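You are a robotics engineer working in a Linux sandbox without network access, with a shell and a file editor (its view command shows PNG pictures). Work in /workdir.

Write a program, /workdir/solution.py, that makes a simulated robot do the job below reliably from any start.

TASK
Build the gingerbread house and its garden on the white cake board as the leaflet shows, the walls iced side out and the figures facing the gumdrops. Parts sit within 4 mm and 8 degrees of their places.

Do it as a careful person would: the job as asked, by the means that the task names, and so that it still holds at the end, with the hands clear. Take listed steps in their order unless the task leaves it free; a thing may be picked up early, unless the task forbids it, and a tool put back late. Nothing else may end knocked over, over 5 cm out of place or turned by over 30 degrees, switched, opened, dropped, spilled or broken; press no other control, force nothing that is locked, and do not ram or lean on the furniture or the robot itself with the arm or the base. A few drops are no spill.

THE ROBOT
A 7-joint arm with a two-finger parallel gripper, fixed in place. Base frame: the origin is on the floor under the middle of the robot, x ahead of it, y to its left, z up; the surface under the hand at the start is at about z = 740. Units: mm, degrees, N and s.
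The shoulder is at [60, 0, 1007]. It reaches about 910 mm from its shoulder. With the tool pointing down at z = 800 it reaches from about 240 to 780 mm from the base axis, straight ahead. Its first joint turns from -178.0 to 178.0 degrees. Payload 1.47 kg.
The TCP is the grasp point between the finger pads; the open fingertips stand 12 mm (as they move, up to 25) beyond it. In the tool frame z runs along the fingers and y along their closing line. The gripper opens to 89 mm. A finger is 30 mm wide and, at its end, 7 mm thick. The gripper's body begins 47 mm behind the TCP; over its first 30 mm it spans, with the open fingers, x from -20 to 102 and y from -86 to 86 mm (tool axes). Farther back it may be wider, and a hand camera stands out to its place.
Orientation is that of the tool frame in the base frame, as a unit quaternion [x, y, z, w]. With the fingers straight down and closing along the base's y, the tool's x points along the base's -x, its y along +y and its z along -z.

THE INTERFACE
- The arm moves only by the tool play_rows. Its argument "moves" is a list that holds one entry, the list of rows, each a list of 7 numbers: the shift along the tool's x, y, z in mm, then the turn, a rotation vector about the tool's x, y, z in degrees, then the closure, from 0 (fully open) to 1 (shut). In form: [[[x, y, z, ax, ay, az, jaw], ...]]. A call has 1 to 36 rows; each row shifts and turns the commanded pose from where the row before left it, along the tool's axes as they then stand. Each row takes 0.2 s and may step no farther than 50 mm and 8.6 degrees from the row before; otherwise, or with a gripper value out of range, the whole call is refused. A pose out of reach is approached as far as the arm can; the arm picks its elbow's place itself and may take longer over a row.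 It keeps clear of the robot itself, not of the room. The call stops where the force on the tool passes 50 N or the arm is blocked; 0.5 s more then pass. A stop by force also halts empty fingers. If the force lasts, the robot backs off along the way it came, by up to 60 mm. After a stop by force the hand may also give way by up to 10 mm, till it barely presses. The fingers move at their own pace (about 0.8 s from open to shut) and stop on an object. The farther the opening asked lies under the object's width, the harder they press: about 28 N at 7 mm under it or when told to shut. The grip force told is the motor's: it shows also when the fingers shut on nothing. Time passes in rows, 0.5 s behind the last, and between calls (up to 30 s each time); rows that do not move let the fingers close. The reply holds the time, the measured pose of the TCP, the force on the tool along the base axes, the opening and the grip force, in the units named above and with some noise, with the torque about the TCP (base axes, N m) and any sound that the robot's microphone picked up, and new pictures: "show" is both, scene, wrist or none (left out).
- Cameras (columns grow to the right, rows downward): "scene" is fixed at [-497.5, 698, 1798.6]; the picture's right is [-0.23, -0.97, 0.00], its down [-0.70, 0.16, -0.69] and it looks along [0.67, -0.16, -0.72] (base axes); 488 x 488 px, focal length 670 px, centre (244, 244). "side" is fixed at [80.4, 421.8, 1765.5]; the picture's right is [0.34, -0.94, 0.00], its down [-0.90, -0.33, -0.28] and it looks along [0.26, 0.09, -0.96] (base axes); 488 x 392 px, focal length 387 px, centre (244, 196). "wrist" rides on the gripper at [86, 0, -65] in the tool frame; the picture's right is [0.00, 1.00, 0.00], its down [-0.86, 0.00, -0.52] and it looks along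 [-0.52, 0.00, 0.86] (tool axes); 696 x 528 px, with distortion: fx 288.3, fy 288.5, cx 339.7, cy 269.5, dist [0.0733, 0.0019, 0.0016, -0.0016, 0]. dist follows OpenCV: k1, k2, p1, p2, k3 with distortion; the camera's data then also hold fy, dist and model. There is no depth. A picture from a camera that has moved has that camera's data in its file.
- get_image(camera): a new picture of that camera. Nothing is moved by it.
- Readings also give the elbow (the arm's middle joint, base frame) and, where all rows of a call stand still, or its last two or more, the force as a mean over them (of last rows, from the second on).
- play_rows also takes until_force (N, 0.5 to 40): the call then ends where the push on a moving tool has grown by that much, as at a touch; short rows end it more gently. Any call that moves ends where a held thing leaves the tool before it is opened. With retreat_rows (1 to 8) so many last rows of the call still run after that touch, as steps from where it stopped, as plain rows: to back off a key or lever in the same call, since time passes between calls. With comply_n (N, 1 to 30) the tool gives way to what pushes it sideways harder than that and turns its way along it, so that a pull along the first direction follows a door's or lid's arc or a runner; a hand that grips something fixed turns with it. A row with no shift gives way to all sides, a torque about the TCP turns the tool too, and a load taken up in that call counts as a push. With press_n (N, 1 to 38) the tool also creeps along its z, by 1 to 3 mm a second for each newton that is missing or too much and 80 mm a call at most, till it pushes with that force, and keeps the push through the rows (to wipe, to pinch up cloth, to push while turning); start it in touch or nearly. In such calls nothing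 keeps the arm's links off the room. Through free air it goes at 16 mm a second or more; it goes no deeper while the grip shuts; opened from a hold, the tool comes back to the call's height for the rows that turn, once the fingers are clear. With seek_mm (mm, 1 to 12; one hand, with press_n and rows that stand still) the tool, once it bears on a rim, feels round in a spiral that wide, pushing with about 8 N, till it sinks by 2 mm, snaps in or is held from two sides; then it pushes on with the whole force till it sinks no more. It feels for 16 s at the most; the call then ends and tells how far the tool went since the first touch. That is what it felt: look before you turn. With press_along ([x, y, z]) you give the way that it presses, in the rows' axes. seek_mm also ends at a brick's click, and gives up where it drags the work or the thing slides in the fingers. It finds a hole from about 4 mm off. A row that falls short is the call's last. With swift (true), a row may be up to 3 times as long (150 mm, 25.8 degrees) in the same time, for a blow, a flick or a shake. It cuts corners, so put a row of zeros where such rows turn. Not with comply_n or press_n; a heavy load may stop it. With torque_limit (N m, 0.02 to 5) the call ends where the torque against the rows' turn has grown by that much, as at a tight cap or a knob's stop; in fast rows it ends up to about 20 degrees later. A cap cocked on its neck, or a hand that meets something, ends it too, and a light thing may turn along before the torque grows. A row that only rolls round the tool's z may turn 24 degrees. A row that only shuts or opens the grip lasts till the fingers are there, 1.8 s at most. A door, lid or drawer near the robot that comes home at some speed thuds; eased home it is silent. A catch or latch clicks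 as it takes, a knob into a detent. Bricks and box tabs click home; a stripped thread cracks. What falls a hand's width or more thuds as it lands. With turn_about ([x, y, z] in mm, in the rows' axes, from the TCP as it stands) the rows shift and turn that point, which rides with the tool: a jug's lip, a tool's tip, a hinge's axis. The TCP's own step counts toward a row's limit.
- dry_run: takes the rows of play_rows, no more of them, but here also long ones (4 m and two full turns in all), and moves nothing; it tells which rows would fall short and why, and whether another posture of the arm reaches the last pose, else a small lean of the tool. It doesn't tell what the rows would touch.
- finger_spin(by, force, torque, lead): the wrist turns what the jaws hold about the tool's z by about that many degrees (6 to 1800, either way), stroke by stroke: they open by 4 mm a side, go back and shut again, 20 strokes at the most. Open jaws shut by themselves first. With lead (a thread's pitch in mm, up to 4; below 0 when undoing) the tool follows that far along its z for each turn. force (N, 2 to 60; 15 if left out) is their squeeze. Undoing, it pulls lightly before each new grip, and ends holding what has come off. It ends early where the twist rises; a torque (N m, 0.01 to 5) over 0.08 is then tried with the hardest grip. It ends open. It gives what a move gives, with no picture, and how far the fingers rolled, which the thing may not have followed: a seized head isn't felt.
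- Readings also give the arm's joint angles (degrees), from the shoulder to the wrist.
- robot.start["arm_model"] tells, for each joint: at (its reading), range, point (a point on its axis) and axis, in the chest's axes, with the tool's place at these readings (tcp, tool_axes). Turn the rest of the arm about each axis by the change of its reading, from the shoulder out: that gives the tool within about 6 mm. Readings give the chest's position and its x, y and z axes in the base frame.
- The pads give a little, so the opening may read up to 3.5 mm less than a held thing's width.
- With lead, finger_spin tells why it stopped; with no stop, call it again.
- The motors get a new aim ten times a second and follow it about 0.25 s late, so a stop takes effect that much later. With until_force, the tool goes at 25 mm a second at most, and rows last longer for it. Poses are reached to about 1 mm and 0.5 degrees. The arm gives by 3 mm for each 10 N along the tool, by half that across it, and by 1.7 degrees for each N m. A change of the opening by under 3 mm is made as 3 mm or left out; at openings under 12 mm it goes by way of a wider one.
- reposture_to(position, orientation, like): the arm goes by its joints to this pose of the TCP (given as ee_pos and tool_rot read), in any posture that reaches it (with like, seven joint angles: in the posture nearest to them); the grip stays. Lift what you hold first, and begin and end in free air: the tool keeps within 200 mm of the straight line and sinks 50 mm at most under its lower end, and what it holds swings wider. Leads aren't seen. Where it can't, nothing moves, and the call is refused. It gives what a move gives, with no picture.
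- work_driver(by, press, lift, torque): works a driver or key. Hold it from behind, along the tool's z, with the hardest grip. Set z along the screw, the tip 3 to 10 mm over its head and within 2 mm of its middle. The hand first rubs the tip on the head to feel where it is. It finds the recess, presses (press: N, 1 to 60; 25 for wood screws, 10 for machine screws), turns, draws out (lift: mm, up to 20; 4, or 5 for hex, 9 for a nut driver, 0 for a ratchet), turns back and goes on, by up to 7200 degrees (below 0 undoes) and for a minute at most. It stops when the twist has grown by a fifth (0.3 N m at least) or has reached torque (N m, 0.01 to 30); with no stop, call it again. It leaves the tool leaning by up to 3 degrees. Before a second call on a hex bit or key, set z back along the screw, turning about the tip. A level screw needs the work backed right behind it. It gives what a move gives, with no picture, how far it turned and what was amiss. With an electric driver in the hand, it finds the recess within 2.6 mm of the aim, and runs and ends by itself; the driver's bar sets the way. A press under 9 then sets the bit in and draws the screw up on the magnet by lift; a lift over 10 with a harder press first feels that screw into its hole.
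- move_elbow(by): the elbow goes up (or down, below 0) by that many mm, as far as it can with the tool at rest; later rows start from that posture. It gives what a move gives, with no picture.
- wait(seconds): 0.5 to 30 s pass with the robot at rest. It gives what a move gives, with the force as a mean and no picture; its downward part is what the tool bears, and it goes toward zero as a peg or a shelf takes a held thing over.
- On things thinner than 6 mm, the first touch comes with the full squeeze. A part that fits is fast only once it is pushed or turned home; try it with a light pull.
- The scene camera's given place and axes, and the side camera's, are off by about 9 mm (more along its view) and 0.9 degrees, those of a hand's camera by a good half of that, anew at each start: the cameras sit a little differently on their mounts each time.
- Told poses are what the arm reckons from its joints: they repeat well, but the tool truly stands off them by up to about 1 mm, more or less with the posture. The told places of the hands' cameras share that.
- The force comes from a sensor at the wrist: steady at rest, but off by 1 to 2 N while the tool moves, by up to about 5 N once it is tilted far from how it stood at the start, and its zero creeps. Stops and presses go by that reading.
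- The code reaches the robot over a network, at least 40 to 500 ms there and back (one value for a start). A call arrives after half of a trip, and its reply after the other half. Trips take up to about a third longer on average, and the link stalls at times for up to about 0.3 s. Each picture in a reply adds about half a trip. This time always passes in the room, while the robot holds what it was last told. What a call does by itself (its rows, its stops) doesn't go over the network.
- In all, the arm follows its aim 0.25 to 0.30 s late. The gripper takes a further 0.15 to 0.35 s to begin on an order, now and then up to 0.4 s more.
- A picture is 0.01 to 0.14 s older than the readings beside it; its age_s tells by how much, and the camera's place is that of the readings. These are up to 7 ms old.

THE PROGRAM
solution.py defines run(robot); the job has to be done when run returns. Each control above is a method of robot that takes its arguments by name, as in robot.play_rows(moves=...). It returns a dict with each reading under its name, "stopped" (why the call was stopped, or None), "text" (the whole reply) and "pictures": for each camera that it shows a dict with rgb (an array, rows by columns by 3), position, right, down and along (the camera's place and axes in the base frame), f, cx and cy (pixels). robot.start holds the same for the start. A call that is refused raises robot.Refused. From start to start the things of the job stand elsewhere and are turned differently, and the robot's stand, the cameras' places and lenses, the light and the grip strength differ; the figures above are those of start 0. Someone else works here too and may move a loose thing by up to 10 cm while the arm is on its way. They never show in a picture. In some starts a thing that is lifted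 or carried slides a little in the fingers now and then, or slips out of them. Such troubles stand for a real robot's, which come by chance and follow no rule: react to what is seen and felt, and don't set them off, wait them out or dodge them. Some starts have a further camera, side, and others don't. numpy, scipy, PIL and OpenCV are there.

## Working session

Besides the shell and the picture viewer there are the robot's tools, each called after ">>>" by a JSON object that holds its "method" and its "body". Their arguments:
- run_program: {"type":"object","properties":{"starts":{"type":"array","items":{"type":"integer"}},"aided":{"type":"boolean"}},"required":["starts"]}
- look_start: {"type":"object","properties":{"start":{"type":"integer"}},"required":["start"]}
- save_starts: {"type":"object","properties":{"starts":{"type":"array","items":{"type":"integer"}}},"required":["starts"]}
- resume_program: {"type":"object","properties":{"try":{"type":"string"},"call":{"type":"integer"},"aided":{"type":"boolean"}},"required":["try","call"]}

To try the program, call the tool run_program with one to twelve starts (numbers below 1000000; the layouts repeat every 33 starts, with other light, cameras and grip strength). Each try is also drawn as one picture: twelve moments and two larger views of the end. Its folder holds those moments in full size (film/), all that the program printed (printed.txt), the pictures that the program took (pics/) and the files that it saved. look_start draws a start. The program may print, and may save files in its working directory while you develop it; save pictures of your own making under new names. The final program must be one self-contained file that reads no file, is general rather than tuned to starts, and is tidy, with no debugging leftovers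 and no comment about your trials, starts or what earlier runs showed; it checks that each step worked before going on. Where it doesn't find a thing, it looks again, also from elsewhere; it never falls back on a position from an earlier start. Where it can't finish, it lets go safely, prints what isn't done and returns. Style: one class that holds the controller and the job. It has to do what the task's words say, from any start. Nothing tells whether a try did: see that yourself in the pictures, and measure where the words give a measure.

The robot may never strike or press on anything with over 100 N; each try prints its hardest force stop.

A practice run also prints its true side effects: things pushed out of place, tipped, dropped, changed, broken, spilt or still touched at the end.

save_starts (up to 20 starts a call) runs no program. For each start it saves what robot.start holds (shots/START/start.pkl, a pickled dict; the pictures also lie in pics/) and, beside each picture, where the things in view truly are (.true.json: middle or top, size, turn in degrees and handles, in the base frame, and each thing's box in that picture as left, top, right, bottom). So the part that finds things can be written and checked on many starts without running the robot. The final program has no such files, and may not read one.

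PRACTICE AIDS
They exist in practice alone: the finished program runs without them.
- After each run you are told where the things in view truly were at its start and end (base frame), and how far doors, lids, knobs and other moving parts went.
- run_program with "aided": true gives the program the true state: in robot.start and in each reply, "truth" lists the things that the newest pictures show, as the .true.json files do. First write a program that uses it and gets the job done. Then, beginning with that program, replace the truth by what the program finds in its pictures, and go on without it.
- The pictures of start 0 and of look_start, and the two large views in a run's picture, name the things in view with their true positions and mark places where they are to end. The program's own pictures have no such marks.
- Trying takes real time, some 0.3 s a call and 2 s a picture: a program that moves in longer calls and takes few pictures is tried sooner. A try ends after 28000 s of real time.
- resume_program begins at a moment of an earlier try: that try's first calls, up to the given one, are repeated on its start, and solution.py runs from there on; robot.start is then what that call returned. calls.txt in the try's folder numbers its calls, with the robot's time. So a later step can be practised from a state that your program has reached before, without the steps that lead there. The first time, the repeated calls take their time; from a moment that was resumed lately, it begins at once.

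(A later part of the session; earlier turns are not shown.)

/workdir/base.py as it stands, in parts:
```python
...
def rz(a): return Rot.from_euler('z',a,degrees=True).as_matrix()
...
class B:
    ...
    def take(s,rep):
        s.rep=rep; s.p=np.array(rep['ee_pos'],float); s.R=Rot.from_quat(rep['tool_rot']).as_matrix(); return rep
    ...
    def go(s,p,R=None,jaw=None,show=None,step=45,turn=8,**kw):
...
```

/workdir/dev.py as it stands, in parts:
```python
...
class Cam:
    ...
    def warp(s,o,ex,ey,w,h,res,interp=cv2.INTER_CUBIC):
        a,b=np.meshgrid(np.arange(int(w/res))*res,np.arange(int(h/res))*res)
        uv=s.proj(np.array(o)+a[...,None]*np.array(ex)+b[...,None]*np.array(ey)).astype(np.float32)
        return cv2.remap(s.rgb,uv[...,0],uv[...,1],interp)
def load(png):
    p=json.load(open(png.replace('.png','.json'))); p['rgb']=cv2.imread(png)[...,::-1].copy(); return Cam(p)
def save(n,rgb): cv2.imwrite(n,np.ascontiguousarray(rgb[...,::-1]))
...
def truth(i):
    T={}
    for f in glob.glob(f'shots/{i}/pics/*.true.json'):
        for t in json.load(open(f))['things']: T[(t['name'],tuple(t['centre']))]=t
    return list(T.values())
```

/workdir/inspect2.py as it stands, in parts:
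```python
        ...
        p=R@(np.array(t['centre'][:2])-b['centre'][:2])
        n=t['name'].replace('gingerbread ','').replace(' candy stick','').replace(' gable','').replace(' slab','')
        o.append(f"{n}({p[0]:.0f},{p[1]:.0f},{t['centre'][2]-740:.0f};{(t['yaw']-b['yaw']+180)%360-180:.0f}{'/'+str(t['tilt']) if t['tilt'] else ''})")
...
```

View /workdir/v/a.png

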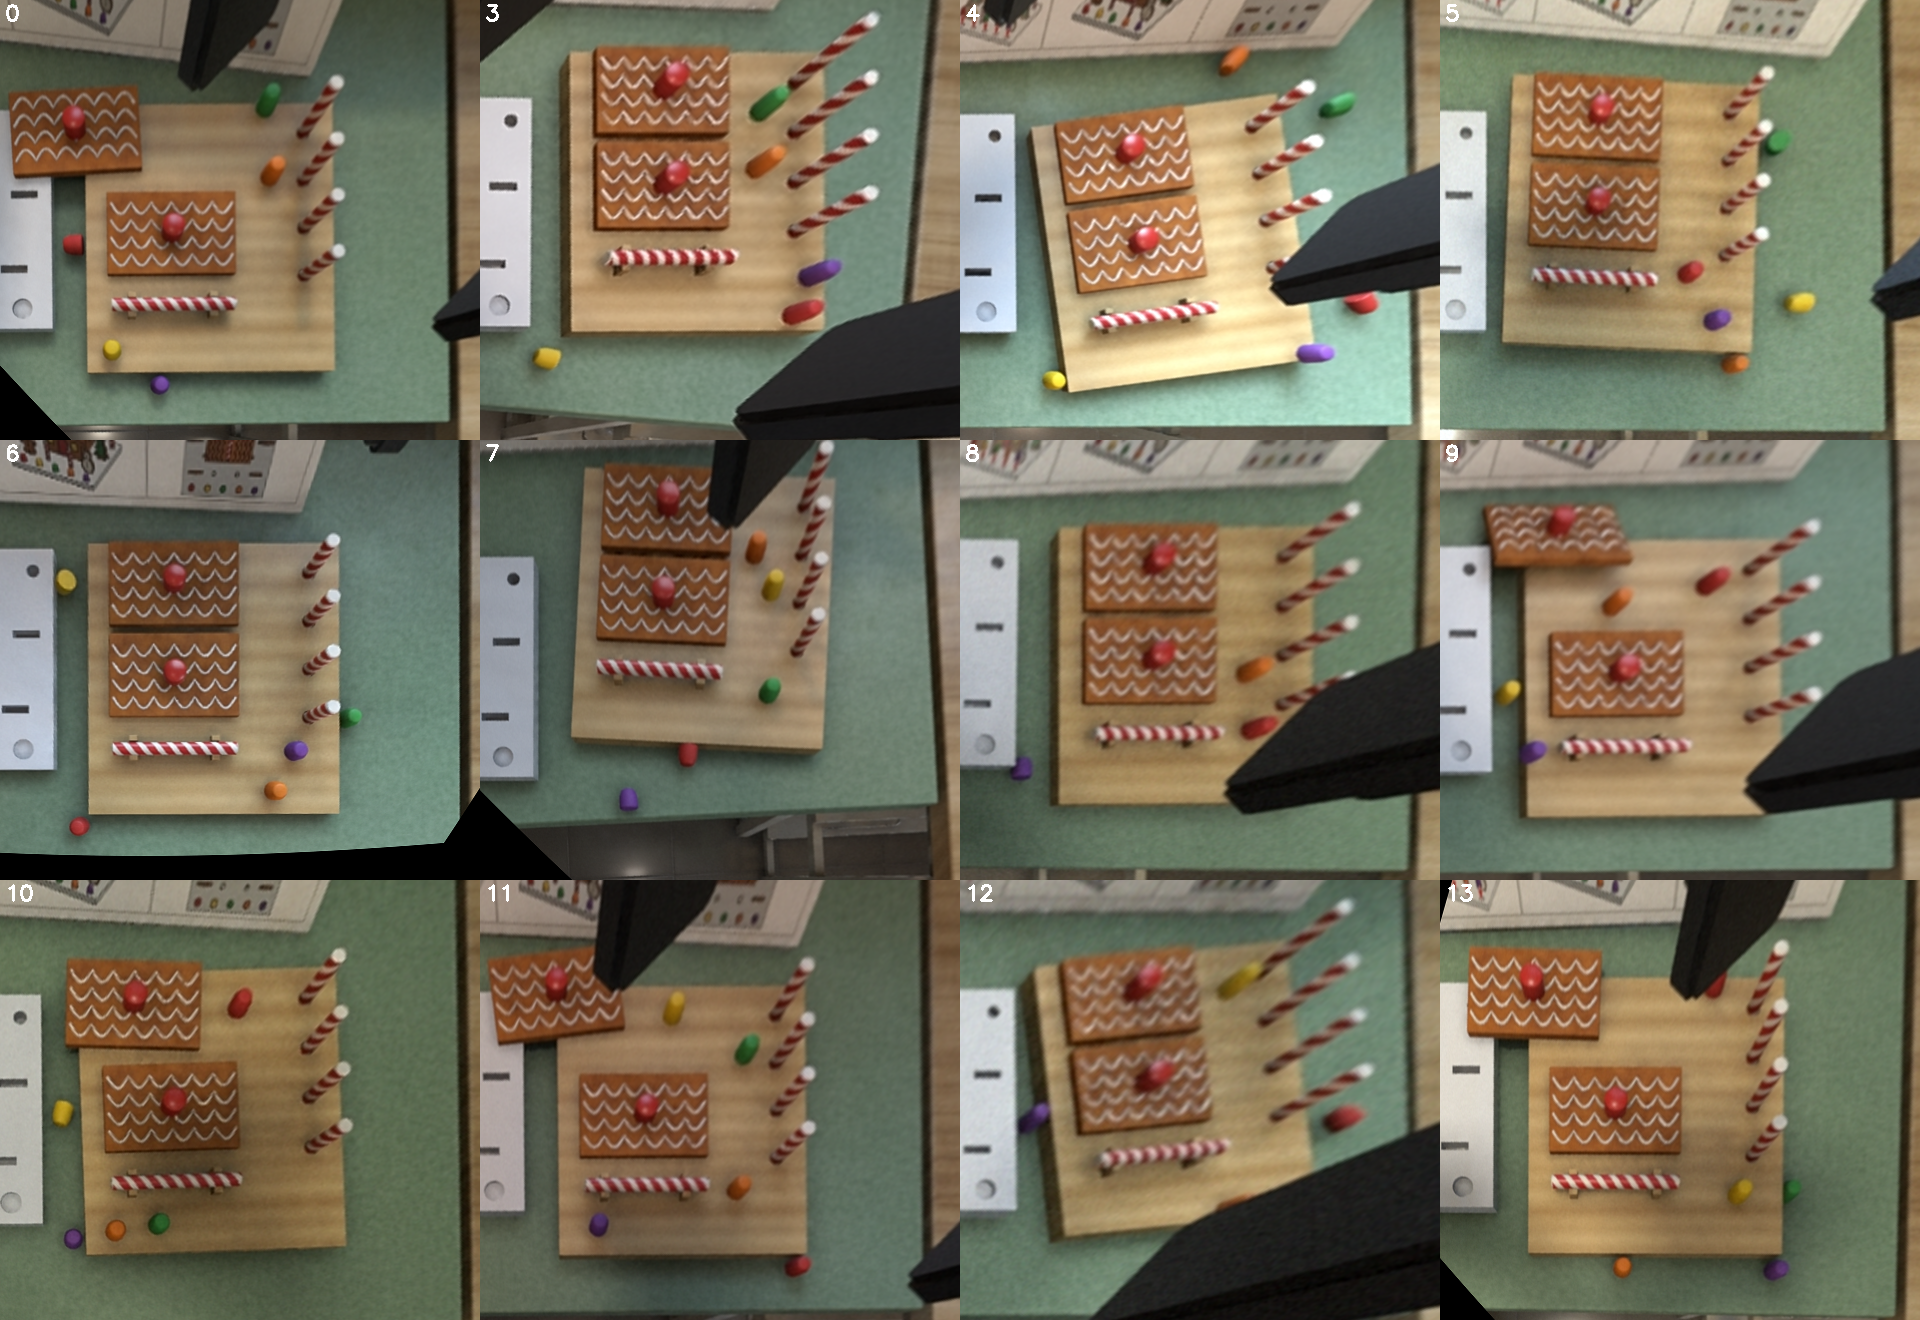

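```bash
cd /workdir; cat > t2.py <<'E'
from dev import *
for i in range(33):
    T=truth(i); o={}
    for t in T:
        n=t['name'].replace('gingerbread ','').replace(' candy stick','').replace(' gable','').replace(' slab','').replace('slotted cake ','')
        o.setdefault(n,[]).append(int(np.hypot(t['centre'][0]-60,t['centre'][1])))
    b=[t for t in T if 'board' in t['name']][0]
    a=np.radians(b['yaw']);R=np.array([[np.cos(a),np.sin(a)],[-np.sin(a),np.cos(a)]])
    print(i,'shoulder in board',(R@(np.array([60,0])-b['centre'][:2])).round(),' '.join(f"{k}:{min(v)}-{max(v)}" if len(v)>1 else f"{k}:{v[0]}" for k,v in sorted(o.items())))
s=pickle.load(open('shots/6/start.pkl','rb')); print(s['arm_model'])
E
python3 t2.py
```

```text
0 shoulder in board [ 122. -568.] back:795 board:580 door:738 long:493 man:576 roof:564-652 short:572-703 snowman:643 tree:665-727 wall:619-699
1 shoulder in board [ -70. -400.] back:551 board:406 door:490 long:455 man:327 roof:509-583 short:577-676 snowman:388 tree:434-501 wall:378-446
2 shoulder in board [  79. -424.] back:675 board:431 door:621 long:440 man:459 roof:509-594 short:533-657 snowman:534 tree:541-602 wall:499-586
3 shoulder in board [  57. -541.] back:795 board:543 door:738 long:527 man:576 roof:595-681 short:618-743 snowman:643 tree:665-727 wall:619-699
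4 shoulder in board [  73. -568.] back:767 board:572 door:709 long:505 man:545 roof:571-653 short:608-726 snowman:608 tree:642-706 wall:592-666
5 shoulder in board [  22. -467.] back:656 board:467 door:598 long:458 man:435 roof:525-610 short:556-676 snowman:502 tree:530-595 wall:481-558
6 shoulder in board [  30. -400.] back:605 board:401 door:550 long:379 man:388 roof:440-520 short:492-601 snowman:464 tree:473-535 wall:429-516
7 shoulder in board [ 138. -512.] back:795 board:530 door:738 long:515 man:576 roof:587-676 short:585-720 snowman:643 tree:665-727 wall:619-699
8 shoulder in board [ 123. -518.] back:754 board:532 door:700 long:455 man:537 roof:526-613 short:541-669 snowman:609 tree:621-682 wall:578-664
9 shoulder in board [  72. -518.] back:725 board:522 door:669 long:461 man:505 roof:530-651 short:554-678 snowman:573 tree:597-660 wall:550-629
10 shoulder in board [  73. -568.] back:767 board:572 door:709 long:526 man:545 roof:594-680 short:616-742 snowman:608 tree:642-706 wall:592-666
11 shoulder in board [  72. -518.] back:725 board:522 door:669 long:461 man:505 roof:530-627 short:554-678 snowman:573 tree:597-660 wall:550-629
12 shoulder in board [  23. -567.] back:742 board:567 door:682 long:555 man:518 roof:619-700 short:659-776 snowman:576 tree:623-688 wall:569-636
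13 shoulder in board [  11. -465.] back:656 board:464 door:598 long:442 man:435 roof:506-581 short:550-664 snowman:502 tree:530-595 wall:481-558
14 shoulder in board [  22. -467.] back:656 board:467 door:598 long:436 man:435 roof:497-575 short:551-658 snowman:502 tree:530-595 wall:481-558
15 shoulder in board [  80. -450.] back:675 board:457 door:621 long:397 man:459 roof:464-548 short:495-615 snowman:534 tree:541-602 wall:499-586
16 shoulder in board [ -28. -467.] back:630 board:468 door:570 long:460 man:407 roof:524-605 short:567-681 snowman:467 tree:512-577 wall:457-526
17 shoulder in board [ -28. -467.] back:628 board:468 door:567 long:478 man:404 roof:540-620 short:586-699 snowman:463 tree:510-576 wall:455-522
18 shoulder in board [ 122. -568.] back:795 board:580 door:738 long:493 man:576 roof:564-673 short:572-703 snowman:643 tree:665-727 wall:619-699
19 shoulder in board [ 133. -373.] back:669 board:396 door:621 long:308 man:464 roof:374-459 short:409-526 snowman:547 tree:528-585 wall:495-594
20 shoulder in board [  73. -467.] back:685 board:473 door:629 long:431 man:467 roof:493-582 short:543-653 snowman:538 tree:552-615 wall:509-593
21 shoulder in board [  80. -450.] back:675 board:457 door:621 long:392 man:459 roof:463-550 short:477-605 snowman:534 tree:541-602 wall:499-586
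22 shoulder in board [  80. -450.] back:675 board:457 door:621 long:398 man:459 roof:464-571 short:502-619 snowman:534 tree:541-602 wall:499-586
23 shoulder in board [ 130. -500.] back:745 board:516 door:691 long:428 man:530 roof:497-585 short:514-642 snowman:604 tree:610-670 wall:569-657
24 shoulder in board [  31. -545.] back:742 board:546 door:682 long:543 man:518 roof:609-692 short:641-762 snowman:576 tree:623-688 wall:569-636
25 shoulder in board [  23. -518.] back:699 board:518 door:639 long:483 man:476 roof:548-632 short:584-702 snowman:537 tree:576-641 wall:525-596
26 shoulder in board [ -28. -467.] back:630 board:468 door:570 long:468 man:407 roof:528-604 short:581-689 snowman:467 tree:512-577 wall:457-526
27 shoulder in board [ -28. -568.] back:720 board:568 door:657 long:552 man:495 roof:613-692 short:661-773 snowman:545 tree:606-674 wall:549-607
28 shoulder in board [  72. -518.] back:725 board:522 door:669 long:478 man:505 roof:546-631 short:572-695 snowman:573 tree:597-660 wall:550-629
29 shoulder in board [  22. -467.] back:656 board:467 door:598 long:439 man:435 roof:504-585 short:545-660 snowman:502 tree:530-595 wall:481-558
30 shoulder in board [ 110. -535.] back:767 board:545 door:709 long:543 man:545 roof:613-700 short:626-756 snowman:608 tree:642-706 wall:592-666
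31 shoulder in board [  90. -423.] back:685 board:432 door:629 long:410 man:467 roof:479-565 short:501-625 snowman:538 tree:552-615 wall:509-593
32 shoulder in board [   4. -550.] back:742 board:549 door:682 long:529 man:518 roof:593-709 short:635-750 snowman:576 tree:623-688 wall:569-636
{'at': [-42.37, -13.95, 12.01, 117.19, 2.97, 76.49, 148.62], 'range': [[-175.0, 175.0], [-116.0, 118.0], [-175.0, 175.0], [-3.0, 181.0], [-175.0, 175.0], [-95.0, 178.0], [-175.0, 175.0]], 'point': [[60.0, 0.0, 0.0], [60.0, 0.0, 0.0], [7.8, 47.6, 284.4], [52.0, 22.1, 296.7], [353.8, -157.4, 292.0], [353.8, -157.4, 292.0], [418.6, -197.0, 194.9]], 'axis': [[0.0, 0.0, 1.0], [0.6739, 0.7388, 0.0], [-0.1781, 0.1625, 0.9705], [0.51, 0.8587, -0.0502], [0.8299, -0.5065, -0.2337], [0.521, 0.8536, 0.0002], [0.0, 0.0002, -1.0]], 'slides': [False, False, False, False, False, False, False], 'tcp': [418.6, -197.0, 45.1], 'tool_axes': [[-1.0, 0.0003, 0.0], [0.0003, 1.0, 0.0002], [0.0, 0.0002, -1.0]]}
```

```bash
cd /workdir; cat base.py > solution.py; cat >> solution.py <<'E'
def run(robot):
    b=B(robot)
    c=robot.start['pictures']['scene']
    d,a,r=c['down'],c['along'],c['right']
    P=c['position']+a*400+d*70
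    for k,x in enumerate((r,-a,a)):
        R=np.array([x,np.cross(d,x),d]).T
        u,_,vt=np.linalg.svd(R);R=u@vt
        try:
            b.take(robot.reposture_to(position=list(map(float,P)),orientation=list(map(float,Rot.from_matrix(R).as_quat()))))
        except robot.Refused as e:
            print('refused',e); continue
        print(b.rep['text'])
        for j in ((0,0.9) if k==0 else (0,0.5,0.75,0.9,1)):
            b.jaw=j
            b.take(robot.play_rows(moves=[[[0,0,0,0,0,0,j]]*6],show='both'))
            print(k,j,b.rep['finger_gap'],b.p,b.rep['tool_rot'])
        b.go(b.p,jaw=0)
    print(robot.dry_run(moves=[[[0,0,100,0,0,0,0],[0,0,900,0,0,0,0]]]))
E
```

```text
(no output)
```

>>> {"method": "run_program", "body": {"starts": [6]}}

```text
start 6: the program ran to its end; ended at 44 s after 19 calls; force stops 0; side effects: none; picture: runs/005_start6/film.png
truly, at the start (base frame, mm): slotted cake board middle [460.0, 30.0, 748.0], turned -90.0 degrees; back gable middle [545.0, 362.0, 804.0], turned -90.0 degrees; door gable middle [475.0, 362.0, 804.0], turned -90.0 degrees; gingerbread wall middle [405.0, 384.0, 779.0], turned -90.0 degrees; gingerbread wall middle [405.0, 256.0, 779.0], turned -90.0 degrees; gingerbread tree middle [545.0, 228.0, 786.0], turned -90.0 degrees; gingerbread tree middle [475.0, 228.0, 786.0], turned -90.0 degrees; gingerbread man middle [340.0, 270.0, 779.0], turned -90.0 degrees; gingerbread snowman middle [340.0, 370.0, 780.0], turned -90.0 degrees; roof slab middle [532.0, -220.0, 767.0], turned -90.0 degrees; roof slab middle [442.0, -220.0, 767.0], turned -90.0 degrees; long candy stick middle [369.0, -220.0, 768.0], turned 0.0 degrees; short candy stick middle [545.0, -355.0, 775.0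], turned 90.0 degrees; short candy stick middle [497.0, -355.0, 775.0], turned 90.0 degrees; short candy stick middle [449.0, -355.0, 775.0], turned 90.0 degrees; short candy stick middle [401.0, -355.0, 775.0], turned 90.0 degrees
truly, at the end (base frame, mm): slotted cake board middle [460.0, 30.0, 748.0], turned -90.0 degrees; back gable middle [545.0, 362.0, 804.0], turned -90.0 degrees; door gable middle [475.0, 362.0, 804.0], turned -90.0 degrees; gingerbread wall middle [405.0, 384.0, 779.0], turned -90.0 degrees; gingerbread wall middle [405.0, 256.0, 779.0], turned -90.0 degrees; gingerbread tree middle [545.0, 228.0, 786.0], turned -90.0 degrees; gingerbread tree middle [475.0, 228.0, 786.0], turned -90.0 degrees; gingerbread man middle [340.0, 270.0, 779.0], turned -90.0 degrees; gingerbread snowman middle [340.0, 370.0, 780.0], turned -90.0 degrees; roof slab middle [532.0, -220.0, 767.0], turned -90.0 degrees; roof slab middle [442.0, -220.0, 767.0], turned -90.0 degrees; long candy stick middle [369.0, -220.0, 768.0], turned 0.0 degrees; short candy stick middle [545.0, -355.0, 775.0], turned 90.0 degrees; short candy stick middle [497.0, -355.0, 775.0], turned 90.0 degrees; short candy stick middle [449.0, -355.0, 775.0], turned 90.0 degrees; short candy stick middle [401.0, -355.0, 775.0], turned 90.0 degrees
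0.01]
finger_gap: 88.8
grip_force: 0.0
joint angles: [-43.2, -30.3, -23.9, 128.5, -45.3, 73.1, -7.2]
elbow: [-32.3, 56.9, 1283.9]
chest position: [0.0, -0.1, 1007.0]
chest axes: [[1.0, 0.0, 0.0], [0.0, 1.0, -0.0001], [0.0, 0.0001, 1.0]]
0 0 88.8 [  66.6 -413.  1096.5] [0.88, -0.381, -0.112, 0.261]
0 0.9 9.3 [  66.6 -413.  1096.5] [0.88, -0.381, -0.112, 0.261]
go [  66.6 -413.  1096.5] err [0. 0. 0.] [0. 0. 0.] F [-0.3, -0.1, 0.0] gap 88.8 0.1 q [-43.2, -30.2, -23.9, 128.4, -45.3, 73.1, -7.2] t 10.2 None
time: 12.3
ee_pos: [66.4, -412.6, 1096.7]
tool_rot: [-0.354, 0.891, -0.105, -0.265]
wrist_force: [0.1, 0.0, 0.1]
moment: [0.03, 0.01, 0.0]
finger_gap: 88.8
grip_force: 0.0
joint angles: [-107.5, -31.3, 25.3, 131.5, -15.8, 57.7, 59.7]
elbow: [115.1, 99.9, 1282.0]
chest position: [0.0, -0.2, 1007.0]
chest axes: [[1.0, 0.0, 0.0], [0.0, 1.0, 0.0], [0.0, 0.0, 1.0]]
1 0 88.8 [  66.2 -412.6 1096.6] [-0.353, 0.891, -0.105, -0.266]
1 0.5 44.1 [  66.2 -412.6 1096.6] [-0.353, 0.891, -0.105, -0.266]
1 0.75 21.9 [  66.2 -412.6 1096.6] [-0.353, 0.891, -0.105, -0.266]
1 0.9 8.1 [  66.2 -412.6 1096.6] [-0.353, 0.891, -0.105, -0.266]
1 1 0.0 [  66.2 -412.6 1096.6] [-0.353, 0.891, -0.105, -0.266]
go [  66.2 -412.6 1096.6] err [0. 0. 0.] [0. 0. 0.] F [-0.1, -0.1, 0.2] gap 88.8 0.1 q [-107.5, -31.3, 25.3, 131.5, -15.8, 57.7, 59.8] t 26.1 None
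time: 29.9
ee_pos: [66.3, -412.8, 1097.1]
tool_rot: [0.891, 0.354, -0.266, 0.105]
wrist_force: [-0.2, 0.2, 0.0]
moment: [-0.01, -0.04, 0.02]
finger_gap: 88.8
grip_force: 0.0
joint angles: [-35.0, -32.2, -29.4, 127.9, -48.9, 76.4, -94.7]
elbow: [-51.0, 46.2, 1279.2]
chest position: [0.0, -0.2, 1007.0]
chest axes: [[1.0, 0.0, 0.0], [0.0, 1.0, 0.0], [0.0, 0.0, 1.0]]
2 0 88.8 [  66.4 -412.8 1097.1] [0.891, 0.353, -0.266, 0.105]
2 0.5 44.7 [  66.4 -412.7 1097.1] [0.891, 0.353, -0.266, 0.105]
2 0.75 21.9 [  66.4 -412.7 1097.1] [0.891, 0.353, -0.266, 0.105]
2 0.9 8.1 [  66.4 -412.7 1097.1] [0.891, 0.353, -0.266, 0.105]
2 1 0.0 [  66.4 -412.8 1097.1] [0.891, 0.353, -0.266, 0.105]
go [  66.4 -412.8 1097.1] err [0. 0. 0.] [0. 0. 0.] F [-0.1, 0.1, 0.1] gap 88.8 0.1 q [-35.0, -32.2, -29.4, 127.9, -48.8, 76.4, -94.6] t 43.5 None
{'stopped': None, 'text': 'would fall short: row 2 (row 2: the arm is stretched; short by 277.0 mm and 0.0 degrees; no clear posture reaches the last pose from here)', 'would fall short': 'row 2 (row 2: the arm is stretched; short by 277.0 mm and 0.0 degrees; no clear posture reaches the last pose from here)', 'pictures': {}}
```

```bash
cd /workdir; ls runs/005_start6/pics | grep scene.png; cat > t3.py <<'E'
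from dev import *
fs=sorted(glob.glob('runs/005_start6/pics/*scene.png'))[1:]
P=np.array([66.4,-412.8,1096.8])
Q=[[0.88, -0.381, -0.112, 0.261]]*2+[[-0.353, 0.891, -0.105, -0.266]]*5+[[0.891, 0.353, -0.266, 0.105]]*5
ims=[]
for k in (0,1,2,4,7,10):
    c=load(fs[k]); R=Rot.from_quat(Q[k]).as_matrix()
    ex=R[:,0] if k<2 else R[:,1]
    res=0.45
    im=c.warp(P-ex*140-R[:,2]*220,ex,R[:,2],290,270,res)
    im=cv2.convertScaleAbs(255*(im/255.)**0.6).copy()
    for g in range(-140,150,20):
        x=int((g+140)/res); cv2.line(im,(x,0),(x,600),(0,255,0) if g else (255,0,0),1) if g%40==0 else None; cv2.putText(im,str(g),(x-10,12),0,0.4,(255,255,0))
    for g in range(-200,50,20):
        y=int((g+220)/res); cv2.line(im,(0,y),(700,y),(0,255,0) if g else (255,0,0),1) if g%40==0 else None; cv2.putText(im,str(g),(0,y),0,0.4,(255,255,0))
    ims.append(im)
save('v/a.png',np.vstack([np.hstack(ims[:3]),np.hstack(ims[3:])]))
E
python3 t3.py
```

```text
000_scene.png
002_scene.png
003_scene.png
006_scene.png
007_scene.png
008_scene.png
009_scene.png
010_scene.png
014_scene.png
015_scene.png
016_scene.png
017_scene.png
018_scene.png
```

View /workdir/v/a.png

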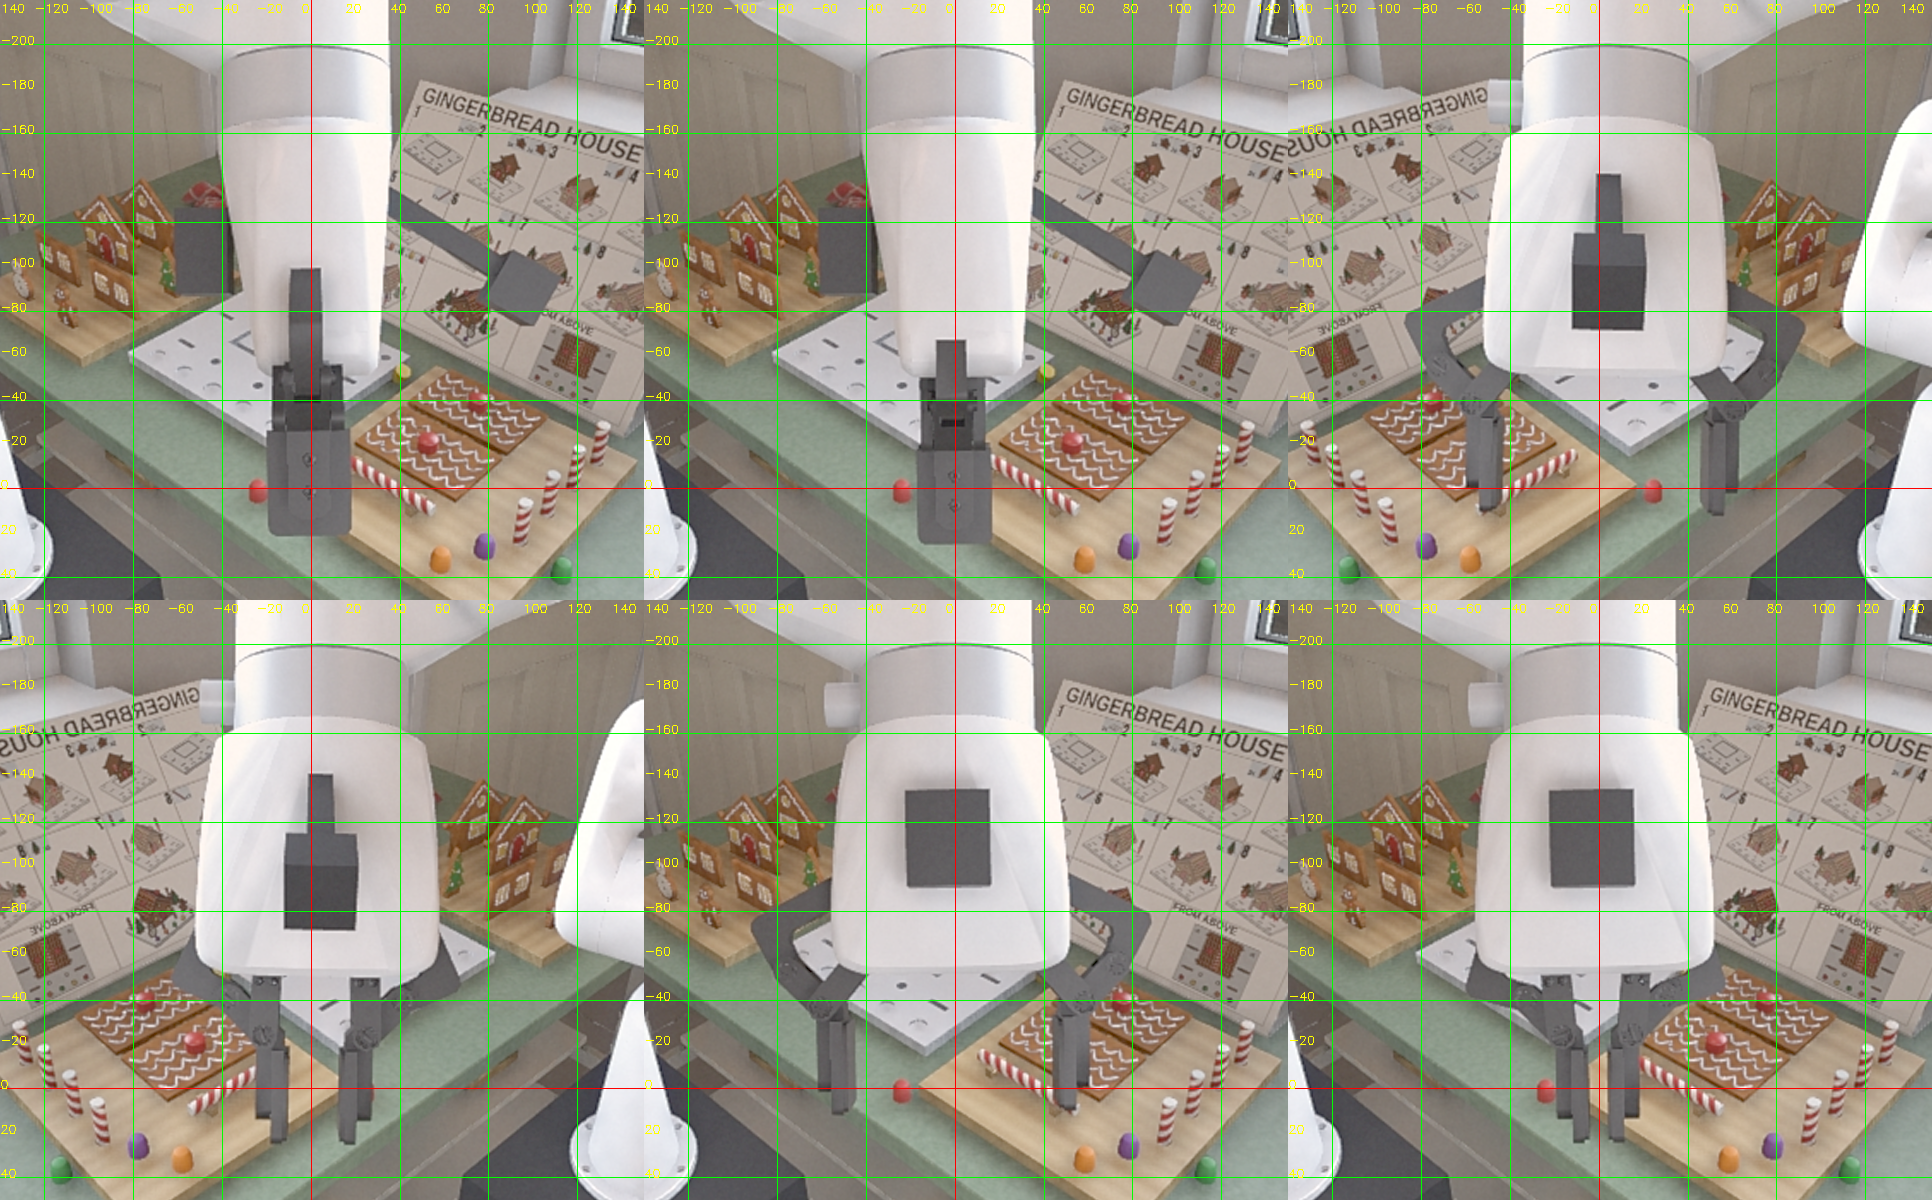

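```bash
cd /workdir; cat > t4.py <<'E'
from dev import *
c=load('runs/004_start6/pics/043_wrist.png')
res=0.2
im=c.warp([460+120,30+140,756],[0,-1,0],[-1,0,0],280,240,res)
im=cv2.convertScaleAbs(im,alpha=1.3).copy()
for g in range(-140,150,10):
    x=int((g+140)/res); cv2.line(im,(x,0),(x,10),(255,255,0)); cv2.putText(im,str(g),(x-10,22),0,0.4,(255,255,0))
for g in range(-120,120,10):
    y=int((120-g)/res); cv2.line(im,(0,y),(10,y),(255,255,0)); cv2.putText(im,str(g),(12,y+4),0,0.4,(255,255,0))
save('v/a.png',im)
E
python3 t4.py
```

```text
(no output)
```

View /workdir/v/a.png

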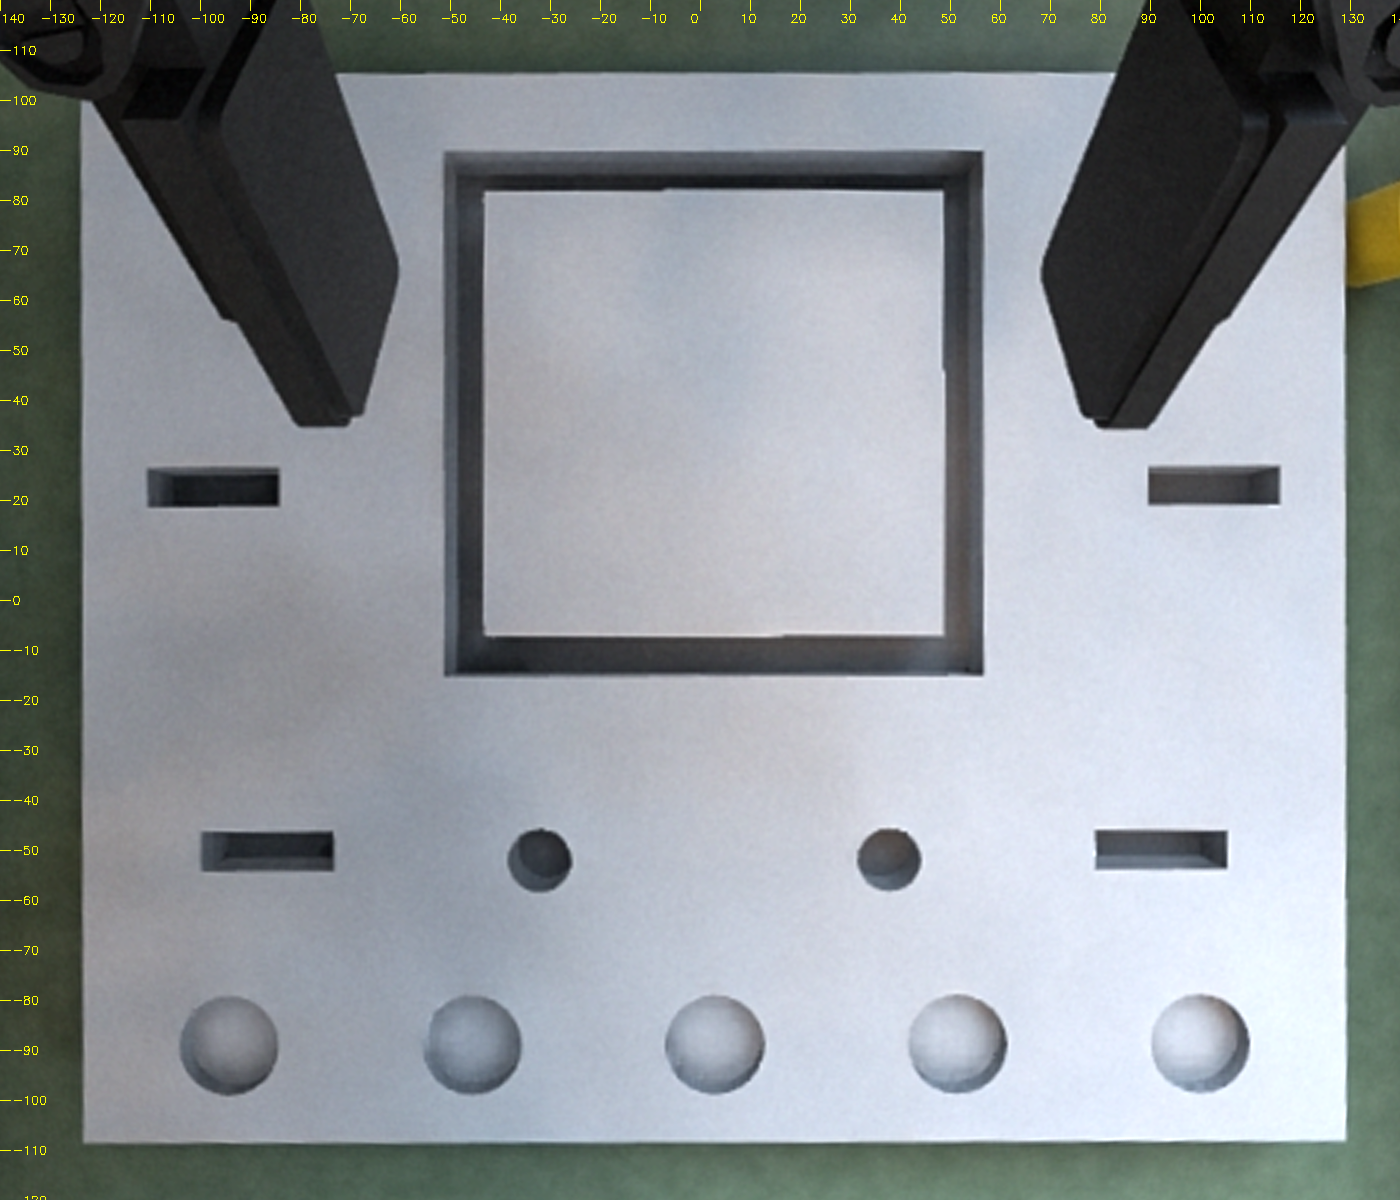

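```bash
cd /workdir; cat base.py > solution.py; cat >> solution.py <<'E'
def T(psi): return rz(psi)@np.diag([1.,-1,-1])
def run(robot):
    b=B(robot)
    def rd(tag):
        print('  ',tag,b.p,b.rep['tool_rot'],b.rep['time'],b.rep['joint angles'])
    def wait():
        b.take(robot.wait(seconds=0.5)); rd('wait')
    def raw(d,n=1,**k):
        b.take(robot.play_rows(moves=[[[*map(float,b.R.T@np.array(d)),0,0,0,0]]*n],**k)); rd(f'raw{d}x{n}')
    b.go([450,0,1000],T(-100))
    b.go([450,0,900],T(-90)); wait(); wait(); raw([0,0,0]); wait(); raw([0,0,0],3); wait()
    for d in ([0.3,0,0],[0.3,0,0],[0.3,0,0],[-0.3,0,0],[-0.3,0,0],[0,0.5,0],[0,-0.5,0],[0,0,0.5],[0,0,-0.5],[1,0,0],[0,1,0],[-1,-1,0]):
        raw(d); 
    wait()
    raw([0,0,-2],5); wait(); raw([0,0,-2],5); wait(); raw([0,0,-2],5,until_force=5); wait()
    raw([0,0,10],3); wait(); raw([20,0,0],3); wait(); raw([-20,0,0],3); wait();raw([0,20,0],3); wait(); raw([0,-20,0],3); wait()
    raw([0,45,0],3); wait(); raw([0,-45,0],3); wait()
E
```

```text
(no output)
```

>>> {"method": "run_program", "body": {"starts": [6]}}

```text
start 6: the program ran to its end; ended at 46 s after 41 calls; force stops 0; side effects: none; picture: runs/006_start6/film.png
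truly, at the start (base frame, mm): slotted cake board middle [460.0, 30.0, 748.0], turned -90.0 degrees; back gable middle [545.0, 362.0, 804.0], turned -90.0 degrees; door gable middle [475.0, 362.0, 804.0], turned -90.0 degrees; gingerbread wall middle [405.0, 384.0, 779.0], turned -90.0 degrees; gingerbread wall middle [405.0, 256.0, 779.0], turned -90.0 degrees; gingerbread tree middle [545.0, 228.0, 786.0], turned -90.0 degrees; gingerbread tree middle [475.0, 228.0, 786.0], turned -90.0 degrees; gingerbread man middle [340.0, 270.0, 779.0], turned -90.0 degrees; gingerbread snowman middle [340.0, 370.0, 780.0], turned -90.0 degrees; roof slab middle [532.0, -220.0, 767.0], turned -90.0 degrees; roof slab middle [442.0, -220.0, 767.0], turned -90.0 degrees; long candy stick middle [369.0, -220.0, 768.0], turned 0.0 degrees; short candy stick middle [545.0, -355.0, 775.0], turned 90.0 degrees; short candy stick middle [497.0, -355.0, 775.0], turned 90.0 degrees; short candy stick middle [449.0, -355.0, 775.0], turned 90.0 degrees; short candy stick middle [401.0, -355.0, 775.0], turned 90.0 degrees
truly, at the end (base frame, mm): slotted cake board middle [460.0, 30.0, 748.0], turned -90.0 degrees; back gable middle [545.0, 362.0, 804.0], turned -90.0 degrees; door gable middle [475.0, 362.0, 804.0], turned -90.0 degrees; gingerbread wall middle [405.0, 384.0, 779.0], turned -90.0 degrees; gingerbread wall middle [405.0, 256.0, 779.0], turned -90.0 degrees; gingerbread tree middle [545.0, 228.0, 786.0], turned -90.0 degrees; gingerbread tree middle [475.0, 228.0, 786.0], turned -90.0 degrees; gingerbread man middle [340.0, 270.0, 779.0], turned -90.0 degrees; gingerbread snowman middle [340.0, 370.0, 780.0], turned -90.0 degrees; roof slab middle [532.0, -220.0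, 767.0], turned -90.0 degrees; roof slab middle [442.0, -220.0, 767.0], turned -90.0 degrees; long candy stick middle [369.0, -220.0, 768.0], turned 0.0 degrees; short candy stick middle [545.0, -355.0, 775.0], turned 90.0 degrees; short candy stick middle [497.0, -355.0, 775.0], turned 90.0 degrees; short candy stick middle [449.0, -355.0, 775.0], turned 90.0 degrees; short candy stick middle [401.0, -355.0, 775.0], turned 90.0 degrees
, 0]x1 [450.8  -0.1 899.5] [0.707, -0.707, 0.001, -0.001] 20.2 [-19.4, -10.6, 19.0, 139.6, 4.5, 50.3, 86.5]
   wait [450.9   0.  899.6] [0.707, -0.707, 0.001, -0.001] 21.2 [-19.4, -10.6, 19.0, 139.6, 4.5, 50.3, 86.5]
   raw[0, 0, -2]x5 [450.8   0.8 889.8] [0.707, -0.707, 0.001, -0.001] 22.9 [-19.4, -9.6, 19.2, 140.4, 4.2, 48.6, 86.8]
   wait [450.8   0.7 890.1] [0.707, -0.707, 0.001, -0.001] 23.9 [-19.4, -9.6, 19.2, 140.4, 4.2, 48.6, 86.8]
   raw[0, 0, -2]x5 [450.6   0.4 879.8] [0.707, -0.707, 0.001, -0.001] 25.6 [-19.4, -8.5, 19.3, 141.3, 3.9, 46.6, 87.1]
   wait [450.7   0.4 880.1] [0.707, -0.707, 0.001, -0.001] 26.6 [-19.4, -8.5, 19.3, 141.3, 3.9, 46.7, 87.1]
   raw[0, 0, -2]x5 [450.8   0.4 869.6] [0.707, -0.707, 0.001, -0.001] 28.2 [-19.4, -7.2, 19.4, 141.9, 3.4, 44.8, 87.4]
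   wait [450.9   0.4 869.8] [0.707, -0.707, 0.001, -0.001] 29.3 [-19.4, -7.3, 19.4, 141.9, 3.4, 44.8, 87.4]
   raw[0, 0, 10]x3 [450.8   0.2 899.8] [0.707, -0.707, 0.002, -0.002] 30.6 [-19.2, -10.7, 18.8, 139.6, 4.5, 50.3, 86.5]
   wait [450.8   0.2 899.7] [0.707, -0.707, 0.001, -0.001] 31.6 [-19.2, -10.6, 18.8, 139.6, 4.5, 50.3, 86.5]
   raw[20, 0, 0]x3 [510.6   0.1 899.9] [0.707, -0.707, 0.001, -0.001] 32.8 [-19.4, 1.1, 19.5, 127.4, -0.4, 51.4, 90.4]
   wait [510.1   0.  899.8] [0.707, -0.707, 0.001, -0.001] 33.9 [-19.4, 1.0, 19.5, 127.6, -0.4, 51.2, 90.3]
   raw[-20, 0, 0]x3 [450.3   0.3 899.4] [-0.707, 0.708, -0.002, 0.002] 35.1 [-18.8, -10.8, 18.5, 139.8, 4.5, 50.2, 86.6]
   wait [450.9   0.4 899.8] [0.707, -0.707, 0.001, -0.001] 36.2 [-18.8, -10.6, 18.5, 139.6, 4.4, 50.3, 86.6]
   raw[0, 20, 0]x3 [450.3  60.6 899.9] [0.707, -0.707, 0.002, -0.001] 37.4 [-15.1, -10.1, 23.5, 138.8, 5.1, 50.4, 94.9]
   wait [450.6  60.4 900. ] [0.707, -0.707, 0.001, -0.001] 38.5 [-15.1, -10.1, 23.4, 138.7, 5.2, 50.4, 94.8]
   raw[0, -20, 0]x3 [450.8  -0.2 899.5] [-0.707, 0.708, -0.001, 0.002] 39.7 [-18.5, -10.6, 18.1, 139.6, 4.4, 50.3, 86.6]
   wait [450.9   0.3 899.6] [0.707, -0.707, 0.001, -0.001] 40.8 [-18.4, -10.6, 18.1, 139.6, 4.3, 50.3, 86.7]
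   raw[0, 45, 0]x3 [450.7 135.7 900.2] [-0.707, 0.708, -0.002, 0.0] 42.0 [-10.4, -6.6, 29.2, 135.0, 3.8, 50.6, 106.3]
   wait [450.4 135.5 899.8] [-0.707, 0.707, -0.001, 0.001] 43.1 [-10.4, -6.6, 29.2, 135.2, 4.1, 50.5, 106.0]
   raw[0, -45, 0]x3 [451.2   1.3 899.8] [-0.707, 0.707, -0.001, 0.001] 45.1 [-17.6, -10.5, 17.4, 139.5, 4.1, 50.3, 87.0]
   wait [451.1   1.3 899.7] [-0.707, 0.707, -0.001, 0.001] 46.3 [-17.6, -10.5, 17.4, 139.5, 4.1, 50.3, 87.0]
```

```bash
cd /workdir; cat runs/006_start6/printed.txt
```

```text
go [ 450    0 1000] err [-0.2 -0.6  0.7] [-0.07  0.09  0.1 ] F [-0.3, 0.2, 0.3] gap 88.8 0.0 q [-20.9, -17.4, 18.7, 128.2, 5.9, 68.6, 94.7] t 2.8 None
go [450   0 900] err [ 0.6  0.5 -0.3] [ 0.    0.   -0.16] F [0.3, -0.1, 0.7] gap 88.8 0.1 q [-19.5, -10.6, 19.1, 139.5, 4.5, 50.6, 86.7] t 4.0 None
   wait [450.5   0.5 899.4] [0.707, -0.707, 0.001, -0.001] 5.1 [-19.4, -10.7, 19.1, 139.7, 4.6, 50.3, 86.5]
   wait [450.5   0.5 899.4] [0.707, -0.707, 0.001, -0.001] 6.2 [-19.4, -10.7, 19.1, 139.7, 4.6, 50.3, 86.5]
   raw[0, 0, 0]x1 [450.5   0.5 899.4] [0.707, -0.707, 0.001, -0.001] 7.0 [-19.4, -10.7, 19.1, 139.7, 4.6, 50.3, 86.5]
   wait [450.5   0.5 899.4] [0.707, -0.707, 0.001, -0.001] 8.1 [-19.4, -10.7, 19.1, 139.7, 4.6, 50.3, 86.5]
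   raw[0, 0, 0]x3 [450.5   0.5 899.4] [0.707, -0.707, 0.001, -0.001] 9.3 [-19.4, -10.7, 19.1, 139.7, 4.6, 50.3, 86.5]
   wait [450.5   0.5 899.4] [0.707, -0.707, 0.001, -0.001] 10.4 [-19.4, -10.7, 19.1, 139.7, 4.6, 50.3, 86.5]
   raw[0.3, 0, 0]x1 [450.5   0.5 899.4] [0.707, -0.707, 0.001, -0.001] 11.2 [-19.4, -10.7, 19.1, 139.7, 4.6, 50.3, 86.5]
   raw[0.3, 0, 0]x1 [450.5   0.5 899.4] [0.707, -0.707, 0.001, -0.001] 12.0 [-19.4, -10.7, 19.1, 139.7, 4.6, 50.3, 86.5]
   raw[0.3, 0, 0]x1 [451.8   0.5 899.6] [0.707, -0.707, 0.001, -0.001] 12.8 [-19.4, -10.4, 19.1, 139.4, 4.4, 50.3, 86.6]
   raw[-0.3, 0, 0]x1 [451.7   0.5 899.5] [0.707, -0.707, 0.001, -0.001] 13.6 [-19.4, -10.4, 19.1, 139.5, 4.5, 50.3, 86.6]
   raw[-0.3, 0, 0]x1 [450.    0.5 899.3] [0.707, -0.707, 0.001, -0.001] 14.4 [-19.4, -10.7, 19.1, 139.8, 4.6, 50.3, 86.5]
   raw[0, 0.5, 0]x1 [450.7   0.8 899.7] [-0.707, 0.708, -0.001, 0.001] 15.2 [-19.4, -10.6, 19.1, 139.6, 4.5, 50.3, 86.6]
   raw[0, -0.5, 0]x1 [450.2   0.5 899.6] [0.707, -0.707, 0.001, -0.001] 16.1 [-19.4, -10.7, 19.1, 139.7, 4.6, 50.3, 86.5]
   raw[0, 0, 0.5]x1 [450.2   0.7 900.7] [0.707, -0.707, 0.001, -0.001] 16.9 [-19.4, -10.8, 19.1, 139.6, 4.6, 50.5, 86.5]
   raw[0, 0, -0.5]x1 [450.4   0.8 899.4] [0.707, -0.707, 0.001, -0.001] 17.7 [-19.4, -10.7, 19.1, 139.7, 4.6, 50.3, 86.5]
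   raw[1, 0, 0]x1 [451.6   0.5 899.5] [0.707, -0.707, 0.001, -0.001] 18.5 [-19.4, -10.4, 19.1, 139.4, 4.4, 50.3, 86.6]
   raw[0, 1, 0]x1 [451.7   1.5 899.3] [-0.707, 0.708, -0.001, 0.001] 19.4 [-19.3, -10.4, 19.2, 139.4, 4.5, 50.3, 86.8]
   raw[-1, -1, 0]x1 [450.8  -0.1 899.5] [0.707, -0.707, 0.001, -0.001] 20.2 [-19.4, -10.6, 19.0, 139.6, 4.5, 50.3, 86.5]
   wait [450.9   0.  899.6] [0.707, -0.707, 0.001, -0.001] 21.2 [-19.4, -10.6, 19.0, 139.6, 4.5, 50.3, 86.5]
   raw[0, 0, -2]x5 [450.8   0.8 889.8] [0.707, -0.707, 0.001, -0.001] 22.9 [-19.4, -9.6, 19.2, 140.4, 4.2, 48.6, 86.8]
   wait [450.8   0.7 890.1] [0.707, -0.707, 0.001, -0.001] 23.9 [-19.4, -9.6, 19.2, 140.4, 4.2, 48.6, 86.8]
   raw[0, 0, -2]x5 [450.6   0.4 879.8] [0.707, -0.707, 0.001, -0.001] 25.6 [-19.4, -8.5, 19.3, 141.3, 3.9, 46.6, 87.1]
   wait [450.7   0.4 880.1] [0.707, -0.707, 0.001, -0.001] 26.6 [-19.4, -8.5, 19.3, 141.3, 3.9, 46.7, 87.1]
   raw[0, 0, -2]x5 [450.8   0.4 869.6] [0.707, -0.707, 0.001, -0.001] 28.2 [-19.4, -7.2, 19.4, 141.9, 3.4, 44.8, 87.4]
   wait [450.9   0.4 869.8] [0.707, -0.707, 0.001, -0.001] 29.3 [-19.4, -7.3, 19.4, 141.9, 3.4, 44.8, 87.4]
   raw[0, 0, 10]x3 [450.8   0.2 899.8] [0.707, -0.707, 0.002, -0.002] 30.6 [-19.2, -10.7, 18.8, 139.6, 4.5, 50.3, 86.5]
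   wait [450.8   0.2 899.7] [0.707, -0.707, 0.001, -0.001] 31.6 [-19.2, -10.6, 18.8, 139.6, 4.5, 50.3, 86.5]
   raw[20, 0, 0]x3 [510.6   0.1 899.9] [0.707, -0.707, 0.001, -0.001] 32.8 [-19.4, 1.1, 19.5, 127.4, -0.4, 51.4, 90.4]
   wait [510.1   0.  899.8] [0.707, -0.707, 0.001, -0.001] 33.9 [-19.4, 1.0, 19.5, 127.6, -0.4, 51.2, 90.3]
   raw[-20, 0, 0]x3 [450.3   0.3 899.4] [-0.707, 0.708, -0.002, 0.002] 35.1 [-18.8, -10.8, 18.5, 139.8, 4.5, 50.2, 86.6]
   wait [450.9   0.4 899.8] [0.707, -0.707, 0.001, -0.001] 36.2 [-18.8, -10.6, 18.5, 139.6, 4.4, 50.3, 86.6]
   raw[0, 20, 0]x3 [450.3  60.6 899.9] [0.707, -0.707, 0.002, -0.001] 37.4 [-15.1, -10.1, 23.5, 138.8, 5.1, 50.4, 94.9]
   wait [450.6  60.4 900. ] [0.707, -0.707, 0.001, -0.001] 38.5 [-15.1, -10.1, 23.4, 138.7, 5.2, 50.4, 94.8]
   raw[0, -20, 0]x3 [450.8  -0.2 899.5] [-0.707, 0.708, -0.001, 0.002] 39.7 [-18.5, -10.6, 18.1, 139.6, 4.4, 50.3, 86.6]
   wait [450.9   0.3 899.6] [0.707, -0.707, 0.001, -0.001] 40.8 [-18.4, -10.6, 18.1, 139.6, 4.3, 50.3, 86.7]
   raw[0, 45, 0]x3 [450.7 135.7 900.2] [-0.707, 0.708, -0.002, 0.0] 42.0 [-10.4, -6.6, 29.2, 135.0, 3.8, 50.6, 106.3]
   wait [450.4 135.5 899.8] [-0.707, 0.707, -0.001, 0.001] 43.1 [-10.4, -6.6, 29.2, 135.2, 4.1, 50.5, 106.0]
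   raw[0, -45, 0]x3 [451.2   1.3 899.8] [-0.707, 0.707, -0.001, 0.001] 45.1 [-17.6, -10.5, 17.4, 139.5, 4.1, 50.3, 87.0]
   wait [451.1   1.3 899.7] [-0.707, 0.707, -0.001, 0.001] 46.3 [-17.6, -10.5, 17.4, 139.5, 4.1, 50.3, 87.0]
```

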